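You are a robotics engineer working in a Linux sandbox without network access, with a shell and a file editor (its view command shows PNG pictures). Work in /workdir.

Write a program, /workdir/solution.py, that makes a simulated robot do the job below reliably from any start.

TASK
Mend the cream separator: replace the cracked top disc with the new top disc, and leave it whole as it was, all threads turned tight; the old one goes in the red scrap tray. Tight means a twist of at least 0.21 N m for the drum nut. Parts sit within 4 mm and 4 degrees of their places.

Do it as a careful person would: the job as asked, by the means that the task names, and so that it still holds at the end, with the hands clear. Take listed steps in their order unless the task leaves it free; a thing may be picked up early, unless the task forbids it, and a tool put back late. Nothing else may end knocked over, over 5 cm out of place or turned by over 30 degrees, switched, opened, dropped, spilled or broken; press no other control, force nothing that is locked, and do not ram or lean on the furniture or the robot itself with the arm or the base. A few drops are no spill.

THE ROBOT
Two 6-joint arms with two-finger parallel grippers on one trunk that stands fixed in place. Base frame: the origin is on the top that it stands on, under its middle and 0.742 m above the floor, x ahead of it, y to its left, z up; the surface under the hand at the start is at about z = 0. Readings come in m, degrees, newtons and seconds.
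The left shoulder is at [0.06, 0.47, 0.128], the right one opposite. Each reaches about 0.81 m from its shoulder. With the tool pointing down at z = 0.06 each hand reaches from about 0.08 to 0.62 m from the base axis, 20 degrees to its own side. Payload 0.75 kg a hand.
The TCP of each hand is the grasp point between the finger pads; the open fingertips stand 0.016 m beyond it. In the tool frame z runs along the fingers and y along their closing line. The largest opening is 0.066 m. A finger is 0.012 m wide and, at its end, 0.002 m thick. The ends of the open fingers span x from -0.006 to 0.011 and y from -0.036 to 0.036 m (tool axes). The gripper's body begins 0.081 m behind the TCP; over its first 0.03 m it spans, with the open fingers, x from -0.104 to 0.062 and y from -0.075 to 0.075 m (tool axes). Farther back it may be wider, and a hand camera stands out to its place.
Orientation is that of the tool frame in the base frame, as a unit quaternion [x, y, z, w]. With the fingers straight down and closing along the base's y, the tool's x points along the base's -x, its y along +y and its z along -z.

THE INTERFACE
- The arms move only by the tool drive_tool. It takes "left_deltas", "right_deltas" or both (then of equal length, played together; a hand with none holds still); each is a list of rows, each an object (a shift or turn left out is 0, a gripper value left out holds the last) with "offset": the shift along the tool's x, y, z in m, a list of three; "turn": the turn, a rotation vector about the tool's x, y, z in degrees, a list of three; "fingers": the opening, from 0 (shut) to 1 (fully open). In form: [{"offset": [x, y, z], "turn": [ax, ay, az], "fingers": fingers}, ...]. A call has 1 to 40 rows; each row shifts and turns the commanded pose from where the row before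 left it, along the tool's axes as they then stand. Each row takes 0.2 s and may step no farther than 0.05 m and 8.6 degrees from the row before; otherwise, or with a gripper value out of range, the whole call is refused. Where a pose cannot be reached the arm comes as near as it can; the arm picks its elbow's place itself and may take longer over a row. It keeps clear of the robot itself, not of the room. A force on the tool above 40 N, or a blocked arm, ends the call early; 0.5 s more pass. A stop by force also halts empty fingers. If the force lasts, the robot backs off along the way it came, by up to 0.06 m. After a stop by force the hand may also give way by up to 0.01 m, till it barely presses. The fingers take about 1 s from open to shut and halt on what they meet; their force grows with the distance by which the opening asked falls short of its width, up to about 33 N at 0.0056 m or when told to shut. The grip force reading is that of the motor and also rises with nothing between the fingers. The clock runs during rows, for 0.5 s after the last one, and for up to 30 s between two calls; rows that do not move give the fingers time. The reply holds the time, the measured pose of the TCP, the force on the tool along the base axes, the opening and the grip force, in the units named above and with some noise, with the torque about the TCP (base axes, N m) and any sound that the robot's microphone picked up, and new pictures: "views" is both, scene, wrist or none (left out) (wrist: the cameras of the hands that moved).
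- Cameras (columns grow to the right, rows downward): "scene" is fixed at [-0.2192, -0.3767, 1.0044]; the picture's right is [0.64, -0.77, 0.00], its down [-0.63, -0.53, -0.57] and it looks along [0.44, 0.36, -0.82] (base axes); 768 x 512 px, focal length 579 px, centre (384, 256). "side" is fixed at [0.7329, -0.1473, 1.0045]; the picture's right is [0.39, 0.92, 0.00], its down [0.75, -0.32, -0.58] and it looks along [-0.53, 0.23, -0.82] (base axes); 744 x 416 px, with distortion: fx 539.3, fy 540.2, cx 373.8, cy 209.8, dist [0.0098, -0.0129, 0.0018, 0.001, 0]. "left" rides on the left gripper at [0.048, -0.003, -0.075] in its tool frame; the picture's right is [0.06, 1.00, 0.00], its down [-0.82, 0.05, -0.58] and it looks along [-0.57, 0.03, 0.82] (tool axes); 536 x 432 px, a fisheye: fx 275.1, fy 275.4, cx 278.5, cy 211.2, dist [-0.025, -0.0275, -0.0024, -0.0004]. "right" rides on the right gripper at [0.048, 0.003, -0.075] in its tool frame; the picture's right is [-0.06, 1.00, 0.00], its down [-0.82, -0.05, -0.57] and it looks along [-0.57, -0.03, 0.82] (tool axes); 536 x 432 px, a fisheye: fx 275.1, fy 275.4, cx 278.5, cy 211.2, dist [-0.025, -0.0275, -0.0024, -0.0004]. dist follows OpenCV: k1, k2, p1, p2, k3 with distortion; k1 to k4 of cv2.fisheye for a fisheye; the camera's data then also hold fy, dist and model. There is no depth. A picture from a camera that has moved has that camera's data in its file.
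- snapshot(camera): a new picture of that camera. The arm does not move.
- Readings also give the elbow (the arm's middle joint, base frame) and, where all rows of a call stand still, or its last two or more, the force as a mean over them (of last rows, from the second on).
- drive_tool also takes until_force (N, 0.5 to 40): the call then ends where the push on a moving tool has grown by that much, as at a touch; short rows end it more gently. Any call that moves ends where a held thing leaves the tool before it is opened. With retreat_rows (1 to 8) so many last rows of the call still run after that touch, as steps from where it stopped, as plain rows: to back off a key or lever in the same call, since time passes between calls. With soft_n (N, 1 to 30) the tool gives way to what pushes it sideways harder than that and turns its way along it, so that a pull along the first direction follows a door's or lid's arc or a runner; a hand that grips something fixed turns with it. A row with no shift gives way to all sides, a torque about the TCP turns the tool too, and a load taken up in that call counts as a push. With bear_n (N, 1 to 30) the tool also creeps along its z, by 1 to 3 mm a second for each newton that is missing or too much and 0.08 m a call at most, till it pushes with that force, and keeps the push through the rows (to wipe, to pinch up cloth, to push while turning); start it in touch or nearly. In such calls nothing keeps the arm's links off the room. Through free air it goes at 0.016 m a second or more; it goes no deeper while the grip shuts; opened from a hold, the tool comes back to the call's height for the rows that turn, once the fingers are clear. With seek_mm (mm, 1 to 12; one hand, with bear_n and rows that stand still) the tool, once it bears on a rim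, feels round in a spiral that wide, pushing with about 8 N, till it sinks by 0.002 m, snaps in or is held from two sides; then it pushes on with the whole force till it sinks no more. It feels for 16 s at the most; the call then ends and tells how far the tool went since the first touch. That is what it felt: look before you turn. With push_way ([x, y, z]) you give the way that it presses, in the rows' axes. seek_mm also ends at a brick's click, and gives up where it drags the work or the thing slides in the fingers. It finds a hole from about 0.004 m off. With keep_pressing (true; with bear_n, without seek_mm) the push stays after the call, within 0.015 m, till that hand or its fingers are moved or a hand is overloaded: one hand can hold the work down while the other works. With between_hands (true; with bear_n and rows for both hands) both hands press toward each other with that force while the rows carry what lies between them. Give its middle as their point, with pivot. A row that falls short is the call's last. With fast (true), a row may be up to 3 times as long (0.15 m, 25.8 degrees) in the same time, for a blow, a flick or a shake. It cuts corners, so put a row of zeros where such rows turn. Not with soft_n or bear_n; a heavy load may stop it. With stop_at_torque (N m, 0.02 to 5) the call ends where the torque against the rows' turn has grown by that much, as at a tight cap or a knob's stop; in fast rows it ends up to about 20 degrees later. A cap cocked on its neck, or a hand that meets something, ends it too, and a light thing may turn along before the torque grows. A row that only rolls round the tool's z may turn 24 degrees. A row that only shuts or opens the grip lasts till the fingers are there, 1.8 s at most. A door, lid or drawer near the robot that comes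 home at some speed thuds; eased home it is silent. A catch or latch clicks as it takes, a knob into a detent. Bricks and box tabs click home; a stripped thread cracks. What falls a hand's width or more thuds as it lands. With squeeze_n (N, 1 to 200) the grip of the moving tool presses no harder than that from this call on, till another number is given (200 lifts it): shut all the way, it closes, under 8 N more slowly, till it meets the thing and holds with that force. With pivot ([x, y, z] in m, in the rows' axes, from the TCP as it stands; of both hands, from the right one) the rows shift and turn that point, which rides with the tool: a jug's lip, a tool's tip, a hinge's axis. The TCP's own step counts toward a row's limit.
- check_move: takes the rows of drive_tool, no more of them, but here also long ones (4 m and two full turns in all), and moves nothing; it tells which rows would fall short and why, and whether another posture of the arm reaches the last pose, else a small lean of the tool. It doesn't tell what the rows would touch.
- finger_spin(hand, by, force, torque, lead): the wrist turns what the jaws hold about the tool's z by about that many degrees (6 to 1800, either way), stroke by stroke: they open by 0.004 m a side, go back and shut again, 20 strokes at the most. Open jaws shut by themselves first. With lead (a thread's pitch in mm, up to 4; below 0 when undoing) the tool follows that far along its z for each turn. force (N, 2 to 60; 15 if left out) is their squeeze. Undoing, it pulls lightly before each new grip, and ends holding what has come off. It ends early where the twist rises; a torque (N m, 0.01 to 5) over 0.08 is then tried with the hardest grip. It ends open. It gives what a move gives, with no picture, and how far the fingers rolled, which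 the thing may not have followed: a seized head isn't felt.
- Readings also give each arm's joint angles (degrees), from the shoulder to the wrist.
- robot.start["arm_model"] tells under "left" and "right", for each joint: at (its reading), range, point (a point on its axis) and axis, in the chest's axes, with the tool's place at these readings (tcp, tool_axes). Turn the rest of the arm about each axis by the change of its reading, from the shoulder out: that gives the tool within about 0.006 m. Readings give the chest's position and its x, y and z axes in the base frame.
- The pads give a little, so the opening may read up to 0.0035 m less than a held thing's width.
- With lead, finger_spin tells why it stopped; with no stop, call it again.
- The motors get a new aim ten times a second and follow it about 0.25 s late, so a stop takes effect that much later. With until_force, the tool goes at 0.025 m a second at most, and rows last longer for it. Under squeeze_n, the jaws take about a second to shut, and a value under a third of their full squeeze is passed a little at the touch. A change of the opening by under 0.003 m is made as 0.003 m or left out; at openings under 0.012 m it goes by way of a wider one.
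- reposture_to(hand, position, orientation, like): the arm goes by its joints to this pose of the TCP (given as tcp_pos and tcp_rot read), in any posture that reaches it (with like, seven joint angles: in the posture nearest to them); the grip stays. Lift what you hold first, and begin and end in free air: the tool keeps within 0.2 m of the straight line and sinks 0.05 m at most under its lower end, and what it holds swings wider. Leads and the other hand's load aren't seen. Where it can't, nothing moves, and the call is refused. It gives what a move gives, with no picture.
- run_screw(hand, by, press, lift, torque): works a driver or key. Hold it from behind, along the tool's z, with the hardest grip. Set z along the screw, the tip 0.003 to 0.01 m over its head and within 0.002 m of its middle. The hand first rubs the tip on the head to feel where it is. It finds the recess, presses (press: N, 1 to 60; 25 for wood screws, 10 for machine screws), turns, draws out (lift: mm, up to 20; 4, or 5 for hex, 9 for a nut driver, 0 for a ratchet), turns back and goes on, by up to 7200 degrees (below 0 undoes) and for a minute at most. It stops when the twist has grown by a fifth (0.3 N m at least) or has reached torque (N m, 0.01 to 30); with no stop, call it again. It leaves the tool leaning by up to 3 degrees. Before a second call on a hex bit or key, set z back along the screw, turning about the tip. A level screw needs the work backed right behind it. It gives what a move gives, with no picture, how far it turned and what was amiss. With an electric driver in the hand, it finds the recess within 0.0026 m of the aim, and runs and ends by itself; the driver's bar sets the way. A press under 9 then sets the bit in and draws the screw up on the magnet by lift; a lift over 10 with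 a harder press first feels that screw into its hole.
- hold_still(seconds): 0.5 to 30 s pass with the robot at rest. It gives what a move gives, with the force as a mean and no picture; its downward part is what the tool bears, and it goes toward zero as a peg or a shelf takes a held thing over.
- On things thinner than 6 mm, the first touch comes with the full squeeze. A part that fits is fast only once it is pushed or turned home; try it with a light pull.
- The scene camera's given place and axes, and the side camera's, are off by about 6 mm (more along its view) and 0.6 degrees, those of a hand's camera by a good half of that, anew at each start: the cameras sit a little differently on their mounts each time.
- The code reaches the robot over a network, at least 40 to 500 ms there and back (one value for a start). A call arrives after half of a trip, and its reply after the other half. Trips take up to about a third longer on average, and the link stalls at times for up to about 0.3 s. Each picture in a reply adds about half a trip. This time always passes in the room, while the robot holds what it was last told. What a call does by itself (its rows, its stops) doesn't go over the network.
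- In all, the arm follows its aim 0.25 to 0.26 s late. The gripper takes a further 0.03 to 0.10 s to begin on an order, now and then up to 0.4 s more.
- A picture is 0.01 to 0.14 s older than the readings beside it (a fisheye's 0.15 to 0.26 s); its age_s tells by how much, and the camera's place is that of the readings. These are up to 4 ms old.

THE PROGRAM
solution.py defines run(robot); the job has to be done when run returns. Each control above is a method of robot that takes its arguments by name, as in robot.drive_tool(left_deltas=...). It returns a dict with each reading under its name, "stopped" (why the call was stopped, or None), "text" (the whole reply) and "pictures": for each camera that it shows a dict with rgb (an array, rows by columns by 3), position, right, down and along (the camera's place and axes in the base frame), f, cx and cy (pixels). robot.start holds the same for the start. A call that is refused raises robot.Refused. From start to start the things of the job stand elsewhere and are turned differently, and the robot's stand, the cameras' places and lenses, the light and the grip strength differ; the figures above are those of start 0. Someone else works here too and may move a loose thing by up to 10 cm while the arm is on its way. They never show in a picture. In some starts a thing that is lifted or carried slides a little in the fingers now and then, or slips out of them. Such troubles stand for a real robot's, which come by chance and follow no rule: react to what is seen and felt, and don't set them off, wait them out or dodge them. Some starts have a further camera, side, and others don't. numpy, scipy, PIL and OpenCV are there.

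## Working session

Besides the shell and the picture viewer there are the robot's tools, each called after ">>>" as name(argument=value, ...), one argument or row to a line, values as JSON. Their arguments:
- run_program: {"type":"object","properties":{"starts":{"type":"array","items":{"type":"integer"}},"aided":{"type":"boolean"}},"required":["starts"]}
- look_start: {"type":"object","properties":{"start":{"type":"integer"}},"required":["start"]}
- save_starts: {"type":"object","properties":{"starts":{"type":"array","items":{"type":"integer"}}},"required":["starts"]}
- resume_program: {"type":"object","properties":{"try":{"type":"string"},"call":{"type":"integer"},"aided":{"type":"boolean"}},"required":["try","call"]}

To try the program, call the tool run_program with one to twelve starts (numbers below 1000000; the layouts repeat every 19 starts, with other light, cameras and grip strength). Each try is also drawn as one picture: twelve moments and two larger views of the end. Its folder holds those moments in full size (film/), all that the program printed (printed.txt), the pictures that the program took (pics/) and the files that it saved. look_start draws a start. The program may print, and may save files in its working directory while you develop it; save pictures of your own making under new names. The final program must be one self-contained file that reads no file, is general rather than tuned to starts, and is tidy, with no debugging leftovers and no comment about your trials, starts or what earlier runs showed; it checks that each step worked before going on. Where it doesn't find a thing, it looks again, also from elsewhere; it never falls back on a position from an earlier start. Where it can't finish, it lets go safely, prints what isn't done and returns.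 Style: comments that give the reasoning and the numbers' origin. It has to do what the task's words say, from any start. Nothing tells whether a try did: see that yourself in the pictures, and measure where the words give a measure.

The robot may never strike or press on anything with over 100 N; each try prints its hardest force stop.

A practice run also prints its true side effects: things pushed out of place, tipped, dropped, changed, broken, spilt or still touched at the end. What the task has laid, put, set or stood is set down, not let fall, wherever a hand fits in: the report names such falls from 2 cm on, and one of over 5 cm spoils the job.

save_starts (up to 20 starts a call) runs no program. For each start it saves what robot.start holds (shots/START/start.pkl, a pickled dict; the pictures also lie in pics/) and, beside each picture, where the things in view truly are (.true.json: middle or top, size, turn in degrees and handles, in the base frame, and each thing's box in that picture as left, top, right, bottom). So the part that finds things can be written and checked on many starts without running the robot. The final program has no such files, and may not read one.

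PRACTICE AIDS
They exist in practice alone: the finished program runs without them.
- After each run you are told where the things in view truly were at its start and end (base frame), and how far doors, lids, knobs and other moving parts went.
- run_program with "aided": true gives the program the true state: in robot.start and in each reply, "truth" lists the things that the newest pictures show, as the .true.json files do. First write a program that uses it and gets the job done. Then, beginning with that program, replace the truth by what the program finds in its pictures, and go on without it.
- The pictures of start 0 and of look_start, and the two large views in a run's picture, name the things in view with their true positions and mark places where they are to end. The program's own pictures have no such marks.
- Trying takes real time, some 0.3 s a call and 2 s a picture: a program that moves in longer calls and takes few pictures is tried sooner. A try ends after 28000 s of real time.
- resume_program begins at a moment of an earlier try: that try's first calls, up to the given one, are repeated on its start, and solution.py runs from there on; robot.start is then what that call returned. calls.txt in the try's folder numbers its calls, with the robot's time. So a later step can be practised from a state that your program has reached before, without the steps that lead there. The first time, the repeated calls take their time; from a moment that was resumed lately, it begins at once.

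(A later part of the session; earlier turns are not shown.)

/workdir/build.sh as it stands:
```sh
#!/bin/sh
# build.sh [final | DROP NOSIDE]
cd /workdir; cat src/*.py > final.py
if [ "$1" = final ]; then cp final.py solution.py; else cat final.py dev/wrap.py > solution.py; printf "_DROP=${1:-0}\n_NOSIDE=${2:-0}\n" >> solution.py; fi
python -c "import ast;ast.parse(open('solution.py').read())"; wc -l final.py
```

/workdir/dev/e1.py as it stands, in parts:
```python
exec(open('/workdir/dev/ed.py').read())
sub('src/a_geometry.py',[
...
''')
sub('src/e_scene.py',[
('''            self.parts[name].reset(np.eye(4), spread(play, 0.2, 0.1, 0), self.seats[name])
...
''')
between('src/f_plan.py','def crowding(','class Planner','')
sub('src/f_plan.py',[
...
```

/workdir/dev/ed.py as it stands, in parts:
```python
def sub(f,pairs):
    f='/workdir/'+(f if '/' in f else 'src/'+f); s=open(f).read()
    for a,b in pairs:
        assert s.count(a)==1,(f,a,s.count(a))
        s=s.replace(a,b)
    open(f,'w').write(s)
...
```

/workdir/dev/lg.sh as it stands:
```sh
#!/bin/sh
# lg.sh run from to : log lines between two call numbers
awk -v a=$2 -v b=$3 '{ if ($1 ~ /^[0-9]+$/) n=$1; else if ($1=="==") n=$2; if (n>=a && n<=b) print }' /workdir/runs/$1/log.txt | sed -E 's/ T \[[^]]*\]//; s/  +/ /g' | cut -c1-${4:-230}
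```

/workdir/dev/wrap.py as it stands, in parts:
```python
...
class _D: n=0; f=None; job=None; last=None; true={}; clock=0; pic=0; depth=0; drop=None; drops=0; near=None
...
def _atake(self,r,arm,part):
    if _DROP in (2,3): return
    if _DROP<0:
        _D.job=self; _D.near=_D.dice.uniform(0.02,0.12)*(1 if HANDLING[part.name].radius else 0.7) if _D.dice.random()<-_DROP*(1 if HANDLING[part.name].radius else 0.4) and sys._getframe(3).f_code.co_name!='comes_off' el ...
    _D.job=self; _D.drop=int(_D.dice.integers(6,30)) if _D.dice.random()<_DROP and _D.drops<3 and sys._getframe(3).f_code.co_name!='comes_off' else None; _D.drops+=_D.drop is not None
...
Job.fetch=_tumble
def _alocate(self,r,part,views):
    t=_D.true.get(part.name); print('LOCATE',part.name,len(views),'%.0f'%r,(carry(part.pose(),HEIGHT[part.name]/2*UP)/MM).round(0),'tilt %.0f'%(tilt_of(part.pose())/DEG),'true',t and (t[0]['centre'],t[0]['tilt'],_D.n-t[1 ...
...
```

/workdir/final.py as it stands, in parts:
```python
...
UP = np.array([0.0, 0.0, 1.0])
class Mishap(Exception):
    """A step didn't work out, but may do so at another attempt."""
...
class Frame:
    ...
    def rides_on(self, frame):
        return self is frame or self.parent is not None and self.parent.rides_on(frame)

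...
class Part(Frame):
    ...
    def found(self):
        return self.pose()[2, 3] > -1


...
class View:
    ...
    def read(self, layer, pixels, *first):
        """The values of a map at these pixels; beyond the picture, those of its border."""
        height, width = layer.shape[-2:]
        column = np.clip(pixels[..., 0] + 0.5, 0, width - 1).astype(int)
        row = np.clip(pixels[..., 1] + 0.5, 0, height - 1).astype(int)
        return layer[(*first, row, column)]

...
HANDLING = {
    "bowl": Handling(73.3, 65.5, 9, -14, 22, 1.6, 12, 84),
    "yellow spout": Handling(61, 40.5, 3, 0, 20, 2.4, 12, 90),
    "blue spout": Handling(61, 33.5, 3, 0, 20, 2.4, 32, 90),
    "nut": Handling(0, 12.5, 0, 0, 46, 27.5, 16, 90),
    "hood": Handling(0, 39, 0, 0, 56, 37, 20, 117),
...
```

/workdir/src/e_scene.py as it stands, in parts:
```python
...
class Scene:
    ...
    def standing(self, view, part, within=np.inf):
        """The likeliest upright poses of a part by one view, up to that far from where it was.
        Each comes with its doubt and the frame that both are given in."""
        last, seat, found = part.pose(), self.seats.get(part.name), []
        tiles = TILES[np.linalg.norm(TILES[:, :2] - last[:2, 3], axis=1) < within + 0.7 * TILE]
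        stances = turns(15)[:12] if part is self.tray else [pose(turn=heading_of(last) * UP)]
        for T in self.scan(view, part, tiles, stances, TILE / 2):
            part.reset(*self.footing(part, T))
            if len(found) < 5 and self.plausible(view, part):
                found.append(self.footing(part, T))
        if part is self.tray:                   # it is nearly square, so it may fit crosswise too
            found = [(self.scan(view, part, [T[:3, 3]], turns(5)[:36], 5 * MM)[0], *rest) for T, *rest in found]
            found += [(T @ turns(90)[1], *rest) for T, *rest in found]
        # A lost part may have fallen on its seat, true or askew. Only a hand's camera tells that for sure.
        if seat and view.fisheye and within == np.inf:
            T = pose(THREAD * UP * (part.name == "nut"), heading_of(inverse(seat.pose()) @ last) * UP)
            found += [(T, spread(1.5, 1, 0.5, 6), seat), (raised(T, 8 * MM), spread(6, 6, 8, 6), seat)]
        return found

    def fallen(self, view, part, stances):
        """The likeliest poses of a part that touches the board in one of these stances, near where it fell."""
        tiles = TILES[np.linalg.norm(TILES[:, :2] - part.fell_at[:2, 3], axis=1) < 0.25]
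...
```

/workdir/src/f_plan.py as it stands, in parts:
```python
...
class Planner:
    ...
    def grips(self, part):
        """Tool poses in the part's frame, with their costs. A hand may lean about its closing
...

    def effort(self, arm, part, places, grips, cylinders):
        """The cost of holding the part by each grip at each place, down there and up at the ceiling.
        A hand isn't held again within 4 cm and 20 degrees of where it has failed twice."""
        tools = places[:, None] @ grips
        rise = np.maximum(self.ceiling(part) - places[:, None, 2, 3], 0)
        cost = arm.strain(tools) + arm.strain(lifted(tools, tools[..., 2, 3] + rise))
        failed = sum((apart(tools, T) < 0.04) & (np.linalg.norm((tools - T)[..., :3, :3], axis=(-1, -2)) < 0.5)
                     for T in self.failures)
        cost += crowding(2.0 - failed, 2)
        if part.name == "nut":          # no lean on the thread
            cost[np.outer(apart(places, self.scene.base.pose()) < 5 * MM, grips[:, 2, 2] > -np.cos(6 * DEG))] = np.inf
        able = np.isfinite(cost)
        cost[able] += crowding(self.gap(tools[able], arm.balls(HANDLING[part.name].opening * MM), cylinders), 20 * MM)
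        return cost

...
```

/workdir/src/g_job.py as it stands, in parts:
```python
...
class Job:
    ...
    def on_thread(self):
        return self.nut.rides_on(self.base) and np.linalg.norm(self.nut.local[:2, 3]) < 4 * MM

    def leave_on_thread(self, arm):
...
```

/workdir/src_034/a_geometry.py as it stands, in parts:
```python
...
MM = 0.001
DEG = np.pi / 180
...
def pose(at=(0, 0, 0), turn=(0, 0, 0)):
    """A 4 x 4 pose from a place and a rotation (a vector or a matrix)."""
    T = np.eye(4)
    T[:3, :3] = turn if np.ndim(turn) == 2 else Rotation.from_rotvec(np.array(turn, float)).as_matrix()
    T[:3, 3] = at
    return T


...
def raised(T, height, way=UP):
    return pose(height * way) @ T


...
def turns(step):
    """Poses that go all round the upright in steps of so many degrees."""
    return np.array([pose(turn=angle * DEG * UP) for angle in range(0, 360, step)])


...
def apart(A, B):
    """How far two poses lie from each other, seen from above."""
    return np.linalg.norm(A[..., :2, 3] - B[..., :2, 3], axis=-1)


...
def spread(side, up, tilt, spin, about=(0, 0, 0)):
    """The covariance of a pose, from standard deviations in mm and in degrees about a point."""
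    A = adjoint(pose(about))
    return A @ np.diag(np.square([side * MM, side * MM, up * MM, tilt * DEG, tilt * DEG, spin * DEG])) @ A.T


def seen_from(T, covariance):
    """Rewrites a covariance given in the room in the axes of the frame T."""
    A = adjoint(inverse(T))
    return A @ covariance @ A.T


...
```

```bash
cd /workdir && sh dev/lg.sh 034_start610006 196 252 170 | grep -v "^ [0-9]* [0-9]*s .* 2 d" | head -90
```

```text
 == 197 sight right nut
 see hand True 76/0.75/n429/z0.6 base [353.3 -60. 12.1] tilt 0.1 yaw -0.2 [err [-2. -5. 0.] tilt 0 yaw -90.0] 
 see hand False 6/0.55/n28/z0.5 6/0.53/n28/z0.5 PIPE yellow spout [ 442.2 -193.1 11.9] tilt 0.4 yaw -149.7 [err [-1. -4. -1.] tilt 0 yaw -150.0] seat -110.2
 PIPE TURN yellow spout 0 1.00
 see hand False 6/0.53/n28/z0.5 PIPE yellow spout [ 442.2 -193.1 11.9] tilt 0.4 yaw -149.7 [err [-1. -4. -1.] tilt 0 yaw -150.0] seat -110.2
 nut [353.2 -60.1 153.7] tilt 0.1 yaw -0.3 [err [-2. -5. -0.] tilt 0 yaw -153.0]
 miss [0.3 1.4 1.7] 0.5 deg True
 == 197 shut right nut
 == 198 stroke right 
 199 322s r 16 d [ 0. 0. -1.5] [ 0. 0. -300.] -> [352. -58. 178.1] F [0.8, 0.2, -0.7] op 26.7 33.3 j -150.4 
 == 200 sight right nut
 see hand True 43/0.57/n378/z1.9 43/0.57/n377/z1.7 43/0.57/n378/z1.7 base [353.1 -60.3 12.1] tilt 0.1 yaw -0.2 [err [-2. -5. 0.] tilt 0 yaw -90.0] 
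 see hand False 5/0.62/n17/z0.8 5/0.62/n17/z0.8 PIPE yellow spout [ 442.2 -193.1 11.9] tilt 0.4 yaw -149.6 [err [-1. -4. -1.] tilt 0 yaw -150.0] seat -110.2
 PIPE TURN yellow spout 357 0.80
 see hand True 5/0.61/n17/z1.0 PIPE yellow spout [ 442.4 -193.2 11.9] tilt 0.4 yaw -148.8 [err [-1. -4. -1.] tilt 0 yaw -150.0] seat -110.3
 nut [353.1 -60.8 154.1] tilt 0.1 yaw -0.3 [err [-4. -3. -2.] tilt 0 yaw 137.0]
 NUT 10.0 True 0.00
 == 200 comes_off right
 == 200 take_up right nut
 201 325s r 4 d [-0. -0.3 -9. ] [-0. 0. -0.1] {'until_force': 10} -> [352.6 -57.7 189.1] F [-1.3, -0.8, -1.1] op 0.0 22.6 j -150.4 stopped in row 4 (right hand): the held
 PULL 21.2 None
>>> Looking again, since the nut has slipped out of the fingers.
 == 201 take_stock
 == 201 go_home left
 == 201 retrieve right
 == 202 travel right 
 203 327s r 3 d [ 0.2 -1.1 -27.6] [-0. 0. -0.2] -> [351.4 -59. 219.7] F [-2.6, -4.4, -1.7] op 46.2 0.2 j -150.4 
 FIND standing 16.959087742673702 3/0.45/n17/z0.2 1/0.33/n27/z0.8 2/0.38/n21/z0.3 1/0.34/n30/z1.4 -1/0.21/n24/z0.4 4/0.67/n88/z5.2 -inf/0.00/n0/z0.0 -inf/0.00/n2/z0.0 17/
 FIND lying 0 1/0.37/n27/z1.6 3/0.38/n37/z0.7 7/0.55/n38/z0.9 1/0.56/n32/z3.3 2/0.43/n28/z1.6 4/0.48/n26/z1.0 2/0.38/n34/z1.1 6/0.53/n34/z1.4 nut [360.8 -64.7 154.7] tilt
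 FIND leaning 0 6/0.92/n12/z1.3 -inf/0.00/n0/z0.0 -inf/0.00/n6/z1.4 13/0.95/n25/z0.8 -inf/0.00/n0/z0.0 6/0.80/n13/z1.3 1/0.31/n39/z1.3 -1/0.25/n26/z1.6 6/0.56/n35/z1.6 3/
>>> LOCATE nut 3 17 [362. -64. 161.] tilt 9 true ([0.362, -0.06, 0.158], 38, 0)
 == 207 go_home right
 == 207 travel right 
 208 359s r 35 d [173.1 137. -94.9] [ 0.4 0.4 194.7] -> [ 284.4 -421.9 294.8] F [2.0, 1.4, 1.9] op 46.2 0.0 j 0.1 
 missing False 48/0.79/n162/z2.0 38/0.69/n148/z1.3 base [353.4 -60.7 12.1] tilt 0.1 yaw -0.2 [err [-2. -6. 0.] tilt 0 yaw -90.0]
 missing False 19/0.76/n74/z0.7 20/0.79/n75/z1.1 tray [ 266.3 -356.6 11.9] tilt 0.1 yaw 89.9 [err [-4. -7. -0.] tilt 0 yaw -90.0]
 missing False 17/0.75/n56/z0.3 15/0.74/n48/z0.4 new disc [ 181.8 -178. 8. ] tilt 16.5 yaw -1.3 [err [-2. -3. -0.] tilt 17 yaw -37.0]
 missing False 30/0.82/n162/z0.4 26/0.74/n168/z0.5 blue spout [407.7 250.8 12.3] tilt 0.2 yaw 119.2 [err [-0. -3. 0.] tilt 0 yaw 120.0]
 missing False 31/0.82/n180/z0.2 25/0.75/n135/z0.2 yellow spout [ 442.4 -193.3 11.9] tilt 0.4 yaw -148.8 [err [-1. -4. -1.] tilt 0 yaw -150.0]
 missing False 21/0.80/n71/z0.3 25/0.75/n132/z0.5 bowl [ 433.3 -359.2 12.1] tilt 0.2 yaw -60.2 [err [-2. -4. -0.] tilt 0 yaw -150.0]
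 see fixed True 8/0.90/n16/z1.4 PIPE blue spout [407.9 250.8 12.2] tilt 0.2 yaw 119.6 [err [-0. -3. 0.] tilt 0 yaw 120.0] seat 109.7
 see fixed True 12/0.83/n27/z0.5 PIPE yellow spout [ 442.1 -192.6 11.9] tilt 0.4 yaw -150.1 [err [-2. -4. -1.] tilt 0 yaw -150.0] seat -110.2
 see fixed False 8/0.67/n27/z0.1 9/0.67/n27/z0.1 PIPE blue spout [407.4 251.4 12.2] tilt 0.2 yaw 119.6 [err [-1. -2. 0.] tilt 0 yaw 120.0] seat 109.8
 PIPE TURN blue spout 3 0.99
 see fixed True 8/0.67/n27/z0.6 PIPE blue spout [407.4 251.4 12.2] tilt 0.2 yaw 119.4 [err [-1. -2. 0.] tilt 0 yaw 120.0] seat 109.8
 see fixed True 11/0.85/n25/z0.2 PIPE yellow spout [ 442. -192.5 11.9] tilt 0.4 yaw -150.1 [err [-2. -4. -1.] tilt 0 yaw -150.0] seat -110.2
 STOCK ['old disc'] old disc [ 0. 0. -0.] [ 0. 0. -0.] | hood [ 0.1 -0. -0.1] [-0. 0. 0.] | nut [ 7.7 -3.9 10.5] [-5.6 7.3 0.1]
 == 210 advance old disc new disc hood nut blue spout yellow spout bowl
 == 210 transfer nut board
 == 210 fetch nut board
 == 210 pick right nut 
 == 210 reach right nut 
 == 211 travel right 
 212 366s r 14 d [-272.7 223. 124. ] [ -5. -2.6 -48.8] -> [366.2 -62.7 198. ] F [-2.4, -3.9, -1.5] op 46.2 0.1 j -7.4 
 == 213 sight right nut
 see hand True 43/0.57/n379/z2.1 44/0.57/n377/z2.0 44/0.57/n379/z1.9 base [353.1 -59.3 12.1] tilt 0.1 yaw -0.2 [err [-2. -4. 0.] tilt 0 yaw -90.0] 
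 nut [360. -64.5 153.4] tilt 8.8 yaw 1.1 [err [-1. -4. 1.] tilt 38 yaw 137.0]
 == 213 align right nut 
 214 370s r 5 d [-2.2 5.2 3.4] [-0.2 -0.8 -2.2] {'until_force': 10} -> [363.5 -57.3 194.4] F [0.4, 0.4, 0.4] op 46.2 0.1 j -8.9 
 == 215 sight right nut
 see hand True 45/0.56/n393/z1.0 45/0.56/n393/z1.1 43/0.56/n389/z1.2 base [352.9 -59.3 12.1] tilt 0.1 yaw -0.2 [err [-2. -4. 0.] tilt 0 yaw -90.0] 
 nut [360. -64.5 152.8] tilt 8.5 yaw 0.8 [err [-1. -4. 1.] tilt 38 yaw 137.0]
 miss [-1. -0.6 -1.7] 0.6 deg True
 216 373s r 8 d [ 4.3 0.1 12.6] [ 0.2 -0.5 0.1] {'until_force': 10} -> [360.9 -56.9 173. ] F [3.8, 4.4, 1.1] op 46.2 0.1 j -9.3 
 lower left -0.0
 == 216 align right nut 
 == 218 sight right nut
 see hand True 49/0.58/n439/z1.2 49/0.58/n440/z1.3 49/0.58/n439/z1.3 base [352.9 -59.2 12.1] tilt 0.1 yaw -0.2 [err [-2. -4. 0.] tilt 0 yaw -90.0] 
 nut [360. -64.3 152.5] tilt 8.5 yaw -0.7 [err [-1. -4. 0.] tilt 38 yaw 137.0]
 miss [ 0.7 -0.3 -1.3] 2.3 deg False
 == 220 sight right nut
 see hand True 51/0.60/n428/z1.8 51/0.60/n428/z1.7 51/0.60/n428/z1.7 base [353.1 -59.2 12.1] tilt 0.1 yaw -0.2 [err [-2. -4. 0.] tilt 0 yaw -90.0] 
 nut [359.5 -65.3 151.6] tilt 7.3 yaw 1.8 [err [-2. -5. -0.] tilt 38 yaw 137.0]
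 miss [-0.6 -1.1 -2.1] 2.5 deg False
 == 222 sight right nut
 see hand True 51/0.59/n425/z0.8 51/0.59/n425/z0.8 51/0.59/n425/z0.8 base [353. -59.1 12.1] tilt 0.1 yaw -0.2 [err [-2. -4. 0.] tilt 0 yaw -90.0] 
 nut [359.3 -65.4 151.9] tilt 6.7 yaw 3.0 [err [-2. -5. -0.] tilt 38 yaw 137.0]
 miss [-0.3 -0.5 -1.6] 1.9 deg False
 == 224 sight right nut
 see hand True 52/0.60/n431/z0.8 51/0.59/n434/z1.0 52/0.60/n433/z0.7 base [353.1 -59. 12.1] tilt 0.1 yaw -0.2 [err [-2. -4. 0.] tilt 0 yaw -90.0] 
 nut [359.6 -65.2 152.1] tilt 6.0 yaw 2.9 [err [-2. -5. 0.] tilt 38 yaw 137.0]
 miss [ 1.3 -0.8 -1.6] 1.0 deg False
 == 226 sight right nut
 see hand True 50/0.59/n434/z1.8 51/0.59/n436/z1.3 51/0.59/n435/z1.3 base [353.7 -59.6 12.1] tilt 0.1 yaw -0.1 [err [-1. -5. 0.] tilt 0 yaw -90.0] 
 nut [359.9 -65.9 152.2] tilt 5.4 yaw 4.1 [err [-2. -6. 0.] tilt 38 yaw 137.0]
 miss [ 0.9 -1.3 -1.1] 1.4 deg False
 == 228 sight right nut
 see hand True 46/0.57/n430/z2.1 48/0.58/n424/z1.1 48/0.58/n427/z1.1 base [352.6 -58.6 12.1] tilt 0.1 yaw -0.1 [err [-3. -4. 0.] tilt 0 yaw -90.0] 
 nut [359. -65.1 152.3] tilt 4.5 yaw 5.0 [err [-3. -5. 0.] tilt 38 yaw 137.0]
 miss [-0.5 0.7 -0.7] 1.7 deg False
```

```bash
cd /workdir && export OMP_NUM_THREADS=1 OPENBLAS_NUM_THREADS=1 && cat dev/t21.py && cat dev/lost3.py | head -40; ls cases | head -40
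```

```text
exec(open('/workdir/dev/lib.py').read())
for f in sys.argv[1:]:
    f,*ns=f.split(':')
    for run,n,name,truth,blob in pickle.load(open(f,'rb')):
        if ns and str(n) not in ns: continue
        scene,views,part=pickle.loads(blob)
        for v in views: v.glare=cv2.erode(np.uint8(v.rgb.min(2) > 240), np.ones((5, 5)))
        tr=[x for x in truth if NAMES.get(x['name'])==name]; h=COVER[name][:,2].max()
        x={'tilt':-1}
        if tr:
            x=tr[-1] if len(tr)<3 else tr[2]; c=np.array(x['centre'])
            if 'spout' in name: c=c-0.026*np.array([np.cos(x['yaw']*DEG),np.sin(x['yaw']*DEG),0])
        else: c=np.array([.273,.110,.067])
        if getattr(part,'fell_at',None) is None: part.fell_at=part.pose() if part.found() else pose(c)
        of=Scene.find; out=[]
        def find(self,part,views,cand,least=0):
            t=time.process_time(); r=of(self,part,views,cand,least); m=carry(part.pose(),[0,0,h/2])
            out.append('%s %.0f %s t%.0f (%.0fs)'%(cand.__name__,r,((m-c)/MM).round(0) if r else '',tilt_of(part.pose())/DEG*(r>0),time.process_time()-t)); return r
        Scene.find=find; ok=scene.locate(part,views); Scene.find=of
        print(run[9:],n,name,'v%d'%len(views),'true tilt',x['tilt'],'->',ok and ('good' if np.linalg.norm(carry(part.pose(),[0,0,h/2])-c)<0.016 else 'WRONG'),'|',' | '.join(out),flush=True)
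"""lost3.py run : replays the run with its wrapper and stores the state at every search for a fallen part"""
import sys,pickle,os,numpy as np,re,tempfile,builtins
RUN=os.path.abspath(sys.argv[1]); os.chdir(tempfile.mkdtemp())
exec(compile(open(RUN+'/solution.py').read(),'solution.py','exec'))
L=[]
with open(RUN+'/log.pkl','rb') as f:
    while True:
        try: L.append(pickle.load(f))
        except EOFError: break
last=max([0]+[int(x) for x in re.findall(r'\[(\d+)\] LOCATE',open(RUN+'/printed.txt').read())])+1
class Done(BaseException): pass
class R:
    start=L[0][2]; n=0; Refused=KeyError
    def nxt(s,kind):
        s.n+=1
        if s.n>=min(len(L),last) or L[s.n][0]!=kind: raise Done
        return L[s.n][2]
    def snapshot(s,camera): return s.nxt('snapshot')
    def drive_tool(s,**k): return s.nxt('drive')
_Robot.__reduce__=lambda s:(int,())
_draw=lambda *a:None
if 'side' not in R.start['pictures']: _NOSIDE=2
r=R(); out=[]; orig=Scene.locate
def locate(self,part,views):
    if part.fell_at is not None:
        truth=[t for k_,a_,rep in L[r.n-2:r.n+40] for t in rep.get('truth',[]) if 'centre' in t]
        out.append((os.path.basename(RUN),r.n,part.name,truth,pickle.dumps((self,views,part))))
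    return orig(self,part,views)
Scene.locate=locate; print=lambda *a:None
try: run(r)
except Done: pass
builtins.print(os.path.basename(RUN),r.n,last,[o[1:3] for o in out]); pickle.dump(out,open('/workdir/cases/fall_%s.pkl'%os.path.basename(RUN),'wb'))
fall_030_start600001.pkl
fall_030_start600002.pkl
fall_030_start600004.pkl
lost_023_start21212.pkl
lost_024_start18.pkl
lost_024_start32323.pkl
lost_024_start4120.pkl
lost_024_start43434.pkl
lost_024_start54545.pkl
lost_024_start6001.pkl
lost_024_start654321.pkl
lost_024_start76767.pkl
lost_024_start7777.pkl
lost_024_start8123.pkl
lost_024_start9042.pkl
lost_024_start98989.pkl
tilt_024_start54545.pkl
tilt_024_start98989.pkl
tilt_025_start200002.pkl
tilt_027_start400003.pkl
tilt_027_start400006.pkl
tilt_027_start400008.pkl
tilt_027_start400009.pkl
tilt_027_start400011.pkl
tilt_027_start400012.pkl
wide.pkl
```

```bash
cd /workdir && export OMP_NUM_THREADS=1 OPENBLAS_NUM_THREADS=1 && python dev/lost3.py runs/034_start610006 && python dev/t21.py cases/fall_034_start610006.pkl && cat > /tmp/e2.py <<'EOF'
exec(open('/workdir/dev/ed.py').read())
sub('src/e_scene.py',[('''            found += [(T, spread(1.5, 1, 0.5, 6), seat), (raised(T, 8 * MM), spread(6, 6, 8, 6), seat)]
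''','''            found += [(T, spread(1.5, 1, 0.5, 6), seat), (raised(T, 8 * MM), spread(6, 6, 8, 6), seat)]
            for turn in () if HANDLING[part.name].radius else turns(45):
                askew = raised(T, 5 * MM) @ pose(turn=30 * DEG * turn[:3, 0])
                found.append((askew, seen_from(askew, spread(4, 4, 8, 8)), seat))
''')])
EOF
grep -n "def seen_from" -A6 src/a_geometry.py; grep -n "def spread" -A10 src/a_geometry.py; grep -n "def reset" -A14 src/*.py | head -40
```

```text
034_start610006 208 208 [(207, 'nut')]
610006 207 nut v3 true tilt 38 -> good | standing 17 [-0. -4.  3.] t9 (1s) | lying 0  t0 (7s) | leaning 0  t0 (17s)
123:def seen_from(T, covariance):
124-    """Rewrites a covariance given in the room in the axes of the frame T."""
125-    A = adjoint(inverse(T))
126-    return A @ covariance @ A.T
127-
128-
129-def crowding(gap, wanted):
117:def spread(side, up, tilt, spin, about=(0, 0, 0)):
118-    """The covariance of a pose, from standard deviations in mm and in degrees about a point."""
119-    A = adjoint(pose(about))
120-    return A @ np.diag(np.square([side * MM, side * MM, up * MM, tilt * DEG, tilt * DEG, spin * DEG])) @ A.T
121-
122-
123-def seen_from(T, covariance):
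124-    """Rewrites a covariance given in the room in the axes of the frame T."""
125-    A = adjoint(inverse(T))
126-    return A @ covariance @ A.T
127-
src/b_sight.py:31:    def reset(self, local, covariance, parent=None):
src/b_sight.py-32-        """Forgets all that was known of the pose."""
src/b_sight.py-33-        self.local, self.parent = local, parent
src/b_sight.py-34-        self.belief.covariance[self.index] = self.belief.covariance[:, self.index] = 0
src/b_sight.py-35-        self.loosen(covariance)
src/b_sight.py-36-
src/b_sight.py-37-    def hand_to(self, parent, turn=np.eye(4)):
src/b_sight.py-38-        """From now on the frame rides with this parent, turned in itself if asked. Its place and doubt stay."""
src/b_sight.py-39-        T, before = self.pose() @ turn, self.jacobian()
src/b_sight.py-40-        self.parent, self.local = parent, T if parent is None else inverse(parent.pose()) @ T
src/b_sight.py-41-        change = np.eye(len(self.belief.covariance))
src/b_sight.py-42-        change[self.index] += adjoint(inverse(T)) @ (before - self.jacobian())
src/b_sight.py-43-        self.belief.covariance = change @ self.belief.covariance @ change.T
src/b_sight.py-44-
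src/b_sight.py-45-
```

```bash
cd /workdir && export OMP_NUM_THREADS=1 OPENBLAS_NUM_THREADS=1 && cat > /tmp/e2.py <<'EOF'
exec(open('/workdir/dev/ed.py').read())
sub('src/e_scene.py',[('''            found += [(T, spread(1.5, 1, 0.5, 6), seat), (raised(T, 8 * MM), spread(6, 6, 8, 6), seat)]
''','''            leans = [0 * UP] + [30 * DEG * turn[:3, 0] for turn in turns(45) if not HANDLING[part.name].radius]
            found.append((T, spread(1.5, 1, 0.5, 6), seat))
            found += [(T @ pose(8 * MM * UP, lean), spread(6, 6, 8, 6), seat) for lean in leans]
''')])
EOF
python /tmp/e2.py; cat dev/lib.py | head -12; ./build.sh 0 0.3; python dev/t21.py cases/fall_034_start610006.pkl cases/fall_030_start600001.pkl
```

```text
"""loads the engine from src and adds dev helpers"""
import glob,os,pickle,json,sys,time
for _f in sorted(glob.glob('/workdir/src/*.py')):
    exec(compile(open(_f).read(),_f,'exec'))
np.set_printoptions(precision=3, suppress=True, linewidth=200)
NAMES={'separator board':'board','separator base':'base','cracked top disc':'old disc','new top disc':'new disc','drum hood':'hood','drum nut':'nut','skim milk spout':'blue spout','cream spout':'yellow spout','milk bowl':'bowl','red scrap tray':'tray'}
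def readlog(run):
    out=[]
    with open(run+'/log.pkl','rb') as f:
        while True:
            try: out.append(pickle.load(f))
            except EOFError: break
1846 final.py
610006 207 nut v3 true tilt 38 -> good | standing 22 [-2. -5. -1.] t39 (3s) | lying 0  t0 (7s) | leaning 0  t0 (17s)
600001 292 new disc v2 true tilt 116 -> good | standing 0  t0 (3s) | lying 37 [-7.  3.  2.] t118 (8s) | leaning 0  t0 (19s)
600001 322 new disc v2 true tilt 0 -> good | standing 42 [-7. -0. -1.] t0 (4s) | lying 0  t0 (8s) | leaning 0  t0 (20s)
600001 383 hood v2 true tilt 118 -> WRONG | standing 0  t0 (3s) | lying 0  t0 (11s) | leaning 21 [ 172. -116.   31.] t78 (28s)
600001 391 hood v1 true tilt 118 -> good | standing 0  t0 (1s) | lying 17 [-8.  2.  1.] t117 (6s) | leaning 0  t0 (17s)
600001 448 hood v2 true tilt 0 -> good | standing 41 [-8.  1.  0.] t0 (4s) | lying 0  t0 (11s) | leaning 0  t0 (27s)
```

```bash
cd /workdir && export OMP_NUM_THREADS=1 OPENBLAS_NUM_THREADS=1 && cat > /tmp/e3.py <<'EOF'
exec(open('/workdir/dev/ed.py').read())
sub('src/g_job.py',[('''        return self.nut.rides_on(self.base) and np.linalg.norm(self.nut.local[:2, 3]) < 4 * MM
''','''        return self.nut.rides_on(self.base) and self.planner.threaded(self.nut.pose())
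''')])
sub('src/f_plan.py',[('''            cost[np.outer(apart(places, self.scene.base.pose()) < 5 * MM, grips[:, 2, 2] > -np.cos(6 * DEG))] = np.inf
''','''            cost[np.outer(self.threaded(places), grips[:, 2, 2] > -np.cos(6 * DEG))] = np.inf
'''),
('''    def effort(self, arm,''','''    def threaded(self, places):
        """Whether a nut at these places is round the spindle, and not lying askew on its tip."""
        return (apart(places, self.scene.base.pose()) < 4 * MM) & (places[..., 2, 2] > np.cos(15 * DEG))

    def effort(self, arm,''')])
EOF
python /tmp/e3.py; grep -n "def apart" -A4 src/a_geometry.py; ./build.sh 0 0.3; awk 'length>120' src/*.py; grep -n "" runs/034_start610006/calls.txt | sed -n 198,210p
```

```text
99:def apart(A, B):
100-    """How far two poses lie from each other, seen from above."""
101-    return np.linalg.norm(A[..., :2, 3] - B[..., :2, 3], axis=-1)
102-
103-
1850 final.py
198:198 317.7 s drive_tool
199:199 321.5 s drive_tool
200:200 321.6 s snapshot
201:201 324.8 s drive_tool
202:202 326.3 s drive_tool
203:203 327.4 s drive_tool
204:204 328.4 s drive_tool
205:205 328.4 s snapshot
206:206 328.5 s snapshot
207:207 328.6 s snapshot
208:208 359.1 s drive_tool
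209:209 359.1 s snapshot
210:210 359.2 s snapshot
```

```bash
cd /workdir && python - <<'EOF'
s=open('dev/wrap.py').read()
s=s.replace("    if _DROP in (2,3): return\n","    if _DROP in (2,3,4): return\n")
s=s.replace("def _alocate(","""_bring=Job.bring; _D.fails={}
def _failing(self,arm,part,onto,goal):
    if _DROP==4 and onto.rides_on(self.base) and part.name!='new disc':
        n=_D.fails.setdefault(part.name,3*(_D.dice.random()<0.35))
        if n: _D.fails[part.name]-=1; raise Mishap('INJECTED '+part.name)
    return _bring(self,arm,part,onto,goal)
Job.bring=_failing
def _alocate(""")
open('dev/wrap.py','w').write(s)
EOF
./build.sh 4 0.3; cp -r src src_036
```

```text
1850 final.py
```

>>> run_program(
  starts=[610006,610004,610003,600003,600010,620001,620002,620003],
  aided=true,
)

```text
start 610006: the program ran to its end; ended at 1218 s after 750 calls; force stops 0; side effects: none; picture: runs/036_start610006/film.png
truly, at the start (base frame, m): new top disc middle [0.18, -0.174, 0.024], turned -36.0 degrees; skim milk spout middle [0.346, -0.031, 0.102], turned 110.0 degrees; cream spout middle [0.346, -0.079, 0.139], turned -110.0 degrees; milk bowl middle [0.355, -0.055, 0.193], turned -90.0 degrees; scrap top [0.27, -0.35, 0.016], turned -90.0 degrees; red scrap tray middle [0.27, -0.35, 0.026], turned -90.0 degrees; separator base middle [0.355, -0.055, 0.084], turned -90.0 degrees
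truly, at the end (base frame, m): drum hood middle [0.355, -0.056, 0.123], turned -90.0 degrees; skim milk spout middle [0.346, -0.032, 0.102], turned 110.0 degrees; cream spout middle [0.345, -0.081, 0.139], turned -110.0 degrees; milk bowl middle [0.354, -0.056, 0.193], turned -90.0 degrees; drum nut middle [0.355, -0.057, 0.15], turned -143.0 degrees; cracked top disc middle [0.271, -0.35, 0.033], turned -121.0 degrees; scrap top [0.27, -0.351, 0.016], turned -90.0 degrees; red scrap tray middle [0.27, -0.351, 0.026], turned -90.0 degrees
[532] Looking again, since INJECTED blue spout.
[536] Looking again, since INJECTED blue spout.
[538] Looking again, since INJECTED blue spout.
[547] LOCATE blue spout 3 88 [264. 253.  32.] tilt 0 true ([0.265, 0.28, 0.032], 0, 0)
[610] Looking again, since INJECTED yellow spout.
[614] Looking again, since INJECTED yellow spout.
[616] Looking again, since INJECTED yellow spout.
[625] LOCATE yellow spout 3 67 [ 264. -183.   36.] tilt 0 true ([0.239, -0.182, 0.036], 0, 0)
[694] Looking again, since INJECTED bowl.
[698] Looking again, since INJECTED bowl.
[700] Looking again, since INJECTED bowl.
[709] LOCATE bowl 3 69 [ 441. -278.   50.] tilt 0 true ([0.441, -0.276, 0.05], 0, 0)
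[750] The separator is mended.
calls 750 clock 1218.3 real 2433 cpu 385

start 610004: the program ran to its end; ended at 1146 s after 678 calls; force stops 0; side effects: none; picture: runs/036_start610004/film.png
truly, at the start (base frame, m): new top disc middle [0.235, -0.095, 0.029], turned 18.0 degrees; skim milk spout middle [0.346, 0.069, 0.102], turned 110.0 degrees; cream spout middle [0.346, 0.021, 0.139], turned -110.0 degrees; milk bowl middle [0.355, 0.045, 0.193], turned -90.0 degrees; scrap top [0.27, -0.25, 0.016], turned -90.0 degrees; red scrap tray middle [0.27, -0.25, 0.026], turned -90.0 degrees; separator leaflet middle [0.631, 0.27, 0.133], turned -91.0 degrees
truly, at the end (base frame, m): skim milk spout middle [0.349, 0.069, 0.102], turned 110.0 degrees; cream spout middle [0.348, 0.02, 0.139], turned -110.0 degrees; milk bowl middle [0.357, 0.044, 0.193], turned -89.0 degrees; cracked top disc middle [0.271, -0.25, 0.033], turned -122.0 degrees; scrap top [0.27, -0.25, 0.016], turned -90.0 degrees; red scrap tray middle [0.27, -0.25, 0.026], turned -90.0 degrees; separator leaflet middle [0.631, 0.27, 0.133], turned -91.0 degrees
[503] Looking again, since INJECTED blue spout.
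[507] Looking again, since INJECTED blue spout.
[509] Looking again, since INJECTED blue spout.
[518] LOCATE blue spout 3 89 [268. 197.  32.] tilt 0 true ([0.272, 0.221, 0.032], 0, 0)
[581] Looking again, since INJECTED yellow spout.
[585] Looking again, since INJECTED yellow spout.
[587] Looking again, since INJECTED yellow spout.
[597] LOCATE yellow spout 3 88 [ 434. -158.   36.] tilt 0 true ([0.435, -0.185, 0.036], 0, 0)
[678] The separator is mended.
calls 678 clock 1146.0 real 2259 cpu 277

start 610003: the program ran to its end; ended at 1282 s after 690 calls; force stops 0; side effects: none; picture: runs/036_start610003/film.png
truly, at the start (base frame, m): new top disc middle [0.177, -0.13, 0.024], turned 25.0 degrees; skim milk spout middle [0.346, 0.069, 0.102], turned 110.0 degrees; cream spout middle [0.346, 0.021, 0.139], turned -110.0 degrees; milk bowl middle [0.355, 0.045, 0.193], turned -90.0 degrees; scrap top [0.27, -0.25, 0.016], turned -90.0 degrees; red scrap tray middle [0.27, -0.25, 0.026], turned -90.0 degrees
truly, at the end (base frame, m): skim milk spout middle [0.348, 0.07, 0.102], turned 110.0 degrees; cream spout middle [0.347, 0.021, 0.139], turned -110.0 degrees; milk bowl middle [0.356, 0.045, 0.193], turned -89.0 degrees; cracked top disc middle [0.271, -0.248, 0.033], turned -94.0 degrees; scrap top [0.27, -0.25, 0.016], turned -90.0 degrees; red scrap tray middle [0.27, -0.25, 0.026], turned -90.0 degrees
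[519] Looking again, since INJECTED blue spout.
[523] Looking again, since INJECTED blue spout.
[525] Looking again, since INJECTED blue spout.
[534] LOCATE blue spout 3 84 [273. 194.  32.] tilt 0 true ([0.269, 0.222, 0.032], 0, 0)
[631] Looking again, since INJECTED bowl.
[635] Looking again, since INJECTED bowl.
[637] Looking again, since INJECTED bowl.
[646] LOCATE bowl 3 74 [364. 343.  50.] tilt 0 true ([0.36, 0.344, 0.05], 0, 0)
[690] The separator is mended.
calls 690 clock 1281.4 real 2347 cpu 275

start 600003: the program ran to its end; ended at 1358 s after 660 calls; force stops 0; side effects: none; picture: runs/036_start600003/film.png
truly, at the start (base frame, m): new top disc middle [0.176, -0.202, 0.024], turned -79.0 degrees; skim milk spout middle [0.346, -0.031, 0.102], turned 110.0 degrees; cream spout middle [0.346, -0.079, 0.139], turned -110.0 degrees; milk bowl middle [0.355, -0.055, 0.193], turned -90.0 degrees; scrap top [0.27, -0.35, 0.016], turned -90.0 degrees; red scrap tray middle [0.27, -0.35, 0.026], turned -90.0 degrees; separator base middle [0.355, -0.055, 0.084], turned -90.0 degrees
truly, at the end (base frame, m): drum hood middle [0.356, -0.056, 0.123], turned -92.0 degrees; skim milk spout middle [0.347, -0.032, 0.102], turned 111.0 degrees; cream spout middle [0.347, -0.081, 0.139], turned -111.0 degrees; milk bowl middle [0.357, -0.056, 0.193], turned -91.0 degrees; drum nut middle [0.356, -0.056, 0.15], turned -89.0 degrees; cracked top disc middle [0.27, -0.35, 0.033], turned -122.0 degrees; scrap top [0.27, -0.35, 0.016], turned -90.0 degrees; red scrap tray middle [0.27, -0.35, 0.026], turned -90.0 degrees
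[360] Looking again, since the nut has slipped out of the fingers.
[366] LOCATE nut 3 41 [ 289. -204.   18.] tilt 0 true ([0.286, -0.202, 0.018], 0, 0)
[525] Looking again, since INJECTED blue spout.
[529] Looking again, since INJECTED blue spout.
[531] Looking again, since INJECTED blue spout.
[540] LOCATE blue spout 3 88 [267. 255.  32.] tilt 0 true ([0.266, 0.281, 0.032], 0, 0)
[660] The separator is mended.
calls 660 clock 1357.7 real 2415 cpu 248

start 600010: the program ran to its end; ended at 1054 s after 637 calls; force stops 0; side effects: none; picture: runs/036_start600010/film.png
truly, at the start (base frame, m): new top disc middle [0.235, -0.095, 0.029], turned 18.0 degrees; skim milk spout middle [0.346, 0.069, 0.102], turned 110.0 degrees; cream spout middle [0.346, 0.021, 0.139], turned -110.0 degrees; milk bowl middle [0.355, 0.045, 0.193], turned -90.0 degrees; scrap top [0.27, -0.25, 0.016], turned -90.0 degrees; red scrap tray middle [0.27, -0.25, 0.026], turned -90.0 degrees; separator leaflet middle [0.631, 0.27, 0.133], turned -91.0 degrees
truly, at the end (base frame, m): new top disc middle [0.356, 0.046, 0.119], turned 38.0 degrees; skim milk spout middle [0.347, 0.071, 0.102], turned 110.0 degrees; cream spout middle [0.346, 0.021, 0.139], turned -110.0 degrees; milk bowl middle [0.354, 0.045, 0.193], turned -89.0 degrees; cracked top disc middle [0.272, -0.248, 0.033], turned -125.0 degrees; scrap top [0.27, -0.25, 0.016], turned -90.0 degrees; red scrap tray middle [0.27, -0.25, 0.026], turned -90.0 degrees; separator leaflet middle [0.631, 0.27, 0.133], turned -91.0 degrees
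NO SIDE
[374] Looking again, since INJECTED nut.
[377] Looking again, since INJECTED nut.
[378] Looking again, since INJECTED nut.
[387] LOCATE nut 2 29 [403. 188.  18.] tilt 0 true ([0.405, 0.185, 0.018], 0, 0)
[637] The separator is mended.
calls 637 clock 1054.4 real 1976 cpu 132

start 620001: the program ran to its end; ended at 1053 s after 599 calls; force stops 0; side effects: none; picture: runs/036_start620001/film.png
truly, at the start (base frame, m): new top disc middle [0.228, -0.093, 0.029], turned -164.0 degrees; skim milk spout middle [0.346, 0.069, 0.102], turned 110.0 degrees; cream spout middle [0.346, 0.021, 0.139], turned -110.0 degrees; milk bowl middle [0.355, 0.045, 0.193], turned -90.0 degrees; scrap top [0.27, -0.25, 0.016], turned -90.0 degrees; red scrap tray middle [0.27, -0.25, 0.026], turned -90.0 degrees; separator leaflet middle [0.63, 0.321, 0.133], turned -91.0 degrees
truly, at the end (base frame, m): new top disc middle [0.356, 0.045, 0.119], turned -148.0 degrees; skim milk spout middle [0.347, 0.068, 0.102], turned 110.0 degrees; cream spout middle [0.346, 0.021, 0.139], turned -109.0 degrees; milk bowl middle [0.355, 0.044, 0.193], turned -89.0 degrees; cracked top disc middle [0.274, -0.248, 0.033], turned -128.0 degrees; scrap top [0.27, -0.25, 0.016], turned -90.0 degrees; red scrap tray middle [0.27, -0.25, 0.026], turned -90.0 degrees; separator leaflet middle [0.63, 0.321, 0.133], turned -91.0 degrees
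NO SIDE
[599] The separator is mended.
calls 599 clock 1053.0 real 1946 cpu 100

start 620002: the program ran to its end; ended at 1130 s after 614 calls; force stops 0; side effects: none; picture: runs/036_start620002/film.png
truly, at the start (base frame, m): new top disc middle [0.25, -0.122, 0.029], turned 87.0 degrees; skim milk spout middle [0.346, 0.069, 0.102], turned 110.0 degrees; cream spout middle [0.346, 0.021, 0.139], turned -110.0 degrees; milk bowl middle [0.355, 0.045, 0.193], turned -90.0 degrees; scrap top [0.27, -0.25, 0.016], turned -90.0 degrees; red scrap tray middle [0.27, -0.25, 0.026], turned -90.0 degrees; separator leaflet middle [0.634, 0.274, 0.133], turned -90.0 degrees
truly, at the end (base frame, m): new top disc middle [0.357, 0.046, 0.119], turned 100.0 degrees; skim milk spout middle [0.347, 0.069, 0.102], turned 110.0 degrees; cream spout middle [0.346, 0.02, 0.139], turned -109.0 degrees; milk bowl middle [0.355, 0.045, 0.193], turned -90.0 degrees; cracked top disc middle [0.27, -0.25, 0.033], turned -122.0 degrees; scrap top [0.27, -0.25, 0.016], turned -90.0 degrees; red scrap tray middle [0.27, -0.25, 0.026], turned -90.0 degrees; separator leaflet middle [0.634, 0.274, 0.133], turned -90.0 degrees
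NO SIDE
[320] Looking again, since INJECTED hood.
[325] Looking again, since INJECTED hood.
[326] Looking again, since INJECTED hood.
[334] LOCATE hood 2 31 [297. 370.  33.] tilt 0 true ([0.294, 0.374, 0.033], 0, 0)
[614] The separator is mended.
calls 614 clock 1129.5 real 2035 cpu 145

start 620003: the program ran to its end; ended at 1152 s after 627 calls; force stops 0; side effects: none; picture: runs/036_start620003/film.png
truly, at the start (base frame, m): new top disc middle [0.206, -0.109, 0.029], turned 54.0 degrees; skim milk spout middle [0.346, -0.03, 0.102], turned 110.0 degrees; cream spout middle [0.346, -0.079, 0.139], turned -110.0 degrees; milk bowl middle [0.355, -0.055, 0.193], turned -90.0 degrees; scrap top [0.27, -0.35, 0.016], turned -90.0 degrees; red scrap tray middle [0.27, -0.35, 0.026], turned -90.0 degrees; separator base middle [0.355, -0.055, 0.084], turned -90.0 degrees; separator board middle [0.355, -0.055, 0.006], turned -90.0 degrees
truly, at the end (base frame, m): drum hood middle [0.356, -0.055, 0.123], turned -91.0 degrees; skim milk spout middle [0.347, -0.03, 0.102], turned 110.0 degrees; cream spout middle [0.346, -0.078, 0.139], turned -110.0 degrees; milk bowl middle [0.355, -0.054, 0.193], turned -90.0 degrees; drum nut middle [0.355, -0.054, 0.15], turned -163.0 degrees; cracked top disc middle [0.272, -0.35, 0.033], turned -122.0 degrees; scrap top [0.27, -0.349, 0.016], turned -90.0 degrees; red scrap tray middle [0.27, -0.349, 0.026], turned -90.0 degrees
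[327] Looking again, since INJECTED hood.
[333] Looking again, since INJECTED hood.
[335] Looking again, since INJECTED hood.
[344] LOCATE hood 3 46 [ 254. -129.   33.] tilt 0 true ([0.252, -0.128, 0.033], 0, 0)
[627] The separator is mended.
calls 627 clock 1151.8 real 2132 cpu 174
```

```bash
cd /workdir && diff -rq src src_036; wc -l src/*.py | tail -1; for d in runs/036_*; do echo $d $(grep -c seek_mm $d/log.txt) seeks; grep -h "seek_mm" $d/log.txt | sed -E 's/ T \[[^]]*\]//; s/  +/ /g; s/.push_way.: \[[^]]*\]//' | cut -c1-330; grep -hi "thud\|crack\b\|clatter" $d/log.txt | cut -c1-40,200-330 | head -3; done
```

```text
 1850 total
runs/036_start600003 0 seeks
runs/036_start600010 1 seeks
 325 500s l 2 d [0 0 0] [0 0 0] {'bear_n': 6, 'seek_mm': 3, } -> [352.3 38.9 143.1] F [0.7, -1.0, 0.6] op 24.8 33.0 j -10.5 stopped in row 2 (left hand): it sank and bears again, or is held from two sides; the commanded pose is now th ['the left tool went since the first touch: [-0.0004, 0.0012, -0.0299]']
runs/036_start610003 1 seeks
 332 581s r 2 d [0 0 0] [0 0 0] {'bear_n': 6, 'seek_mm': 3, } -> [354.6 44.3 146.1] F [-2.2, -1.7, 5.3] op 25.0 32.6 j 1.1 stopped in row 2 (right hand): it sank and bears again, or is held from two sides; the commanded pose is now t ['the right tool went since the first touch: [-0.001, -0.0018, -0.0317]']
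runs/036_start610004 0 seeks
runs/036_start610006 0 seeks
runs/036_start620001 1 seeks
 301 523s l 2 d [0 0 0] [0 0 0] {'bear_n': 6, 'seek_mm': 3, } -> [356.9 47.5 141.5] F [0.0, 1.3, 3.8] op 25.1 33.0 j -8.3 stopped in row 2 (left hand): it sank and bears again, or is held from two sides; the commanded pose is now th ['the left tool went since the first touch: [-0.0014, 0.0005, -0.031]']
runs/036_start620002 0 seeks
runs/036_start620003 0 seeks
```

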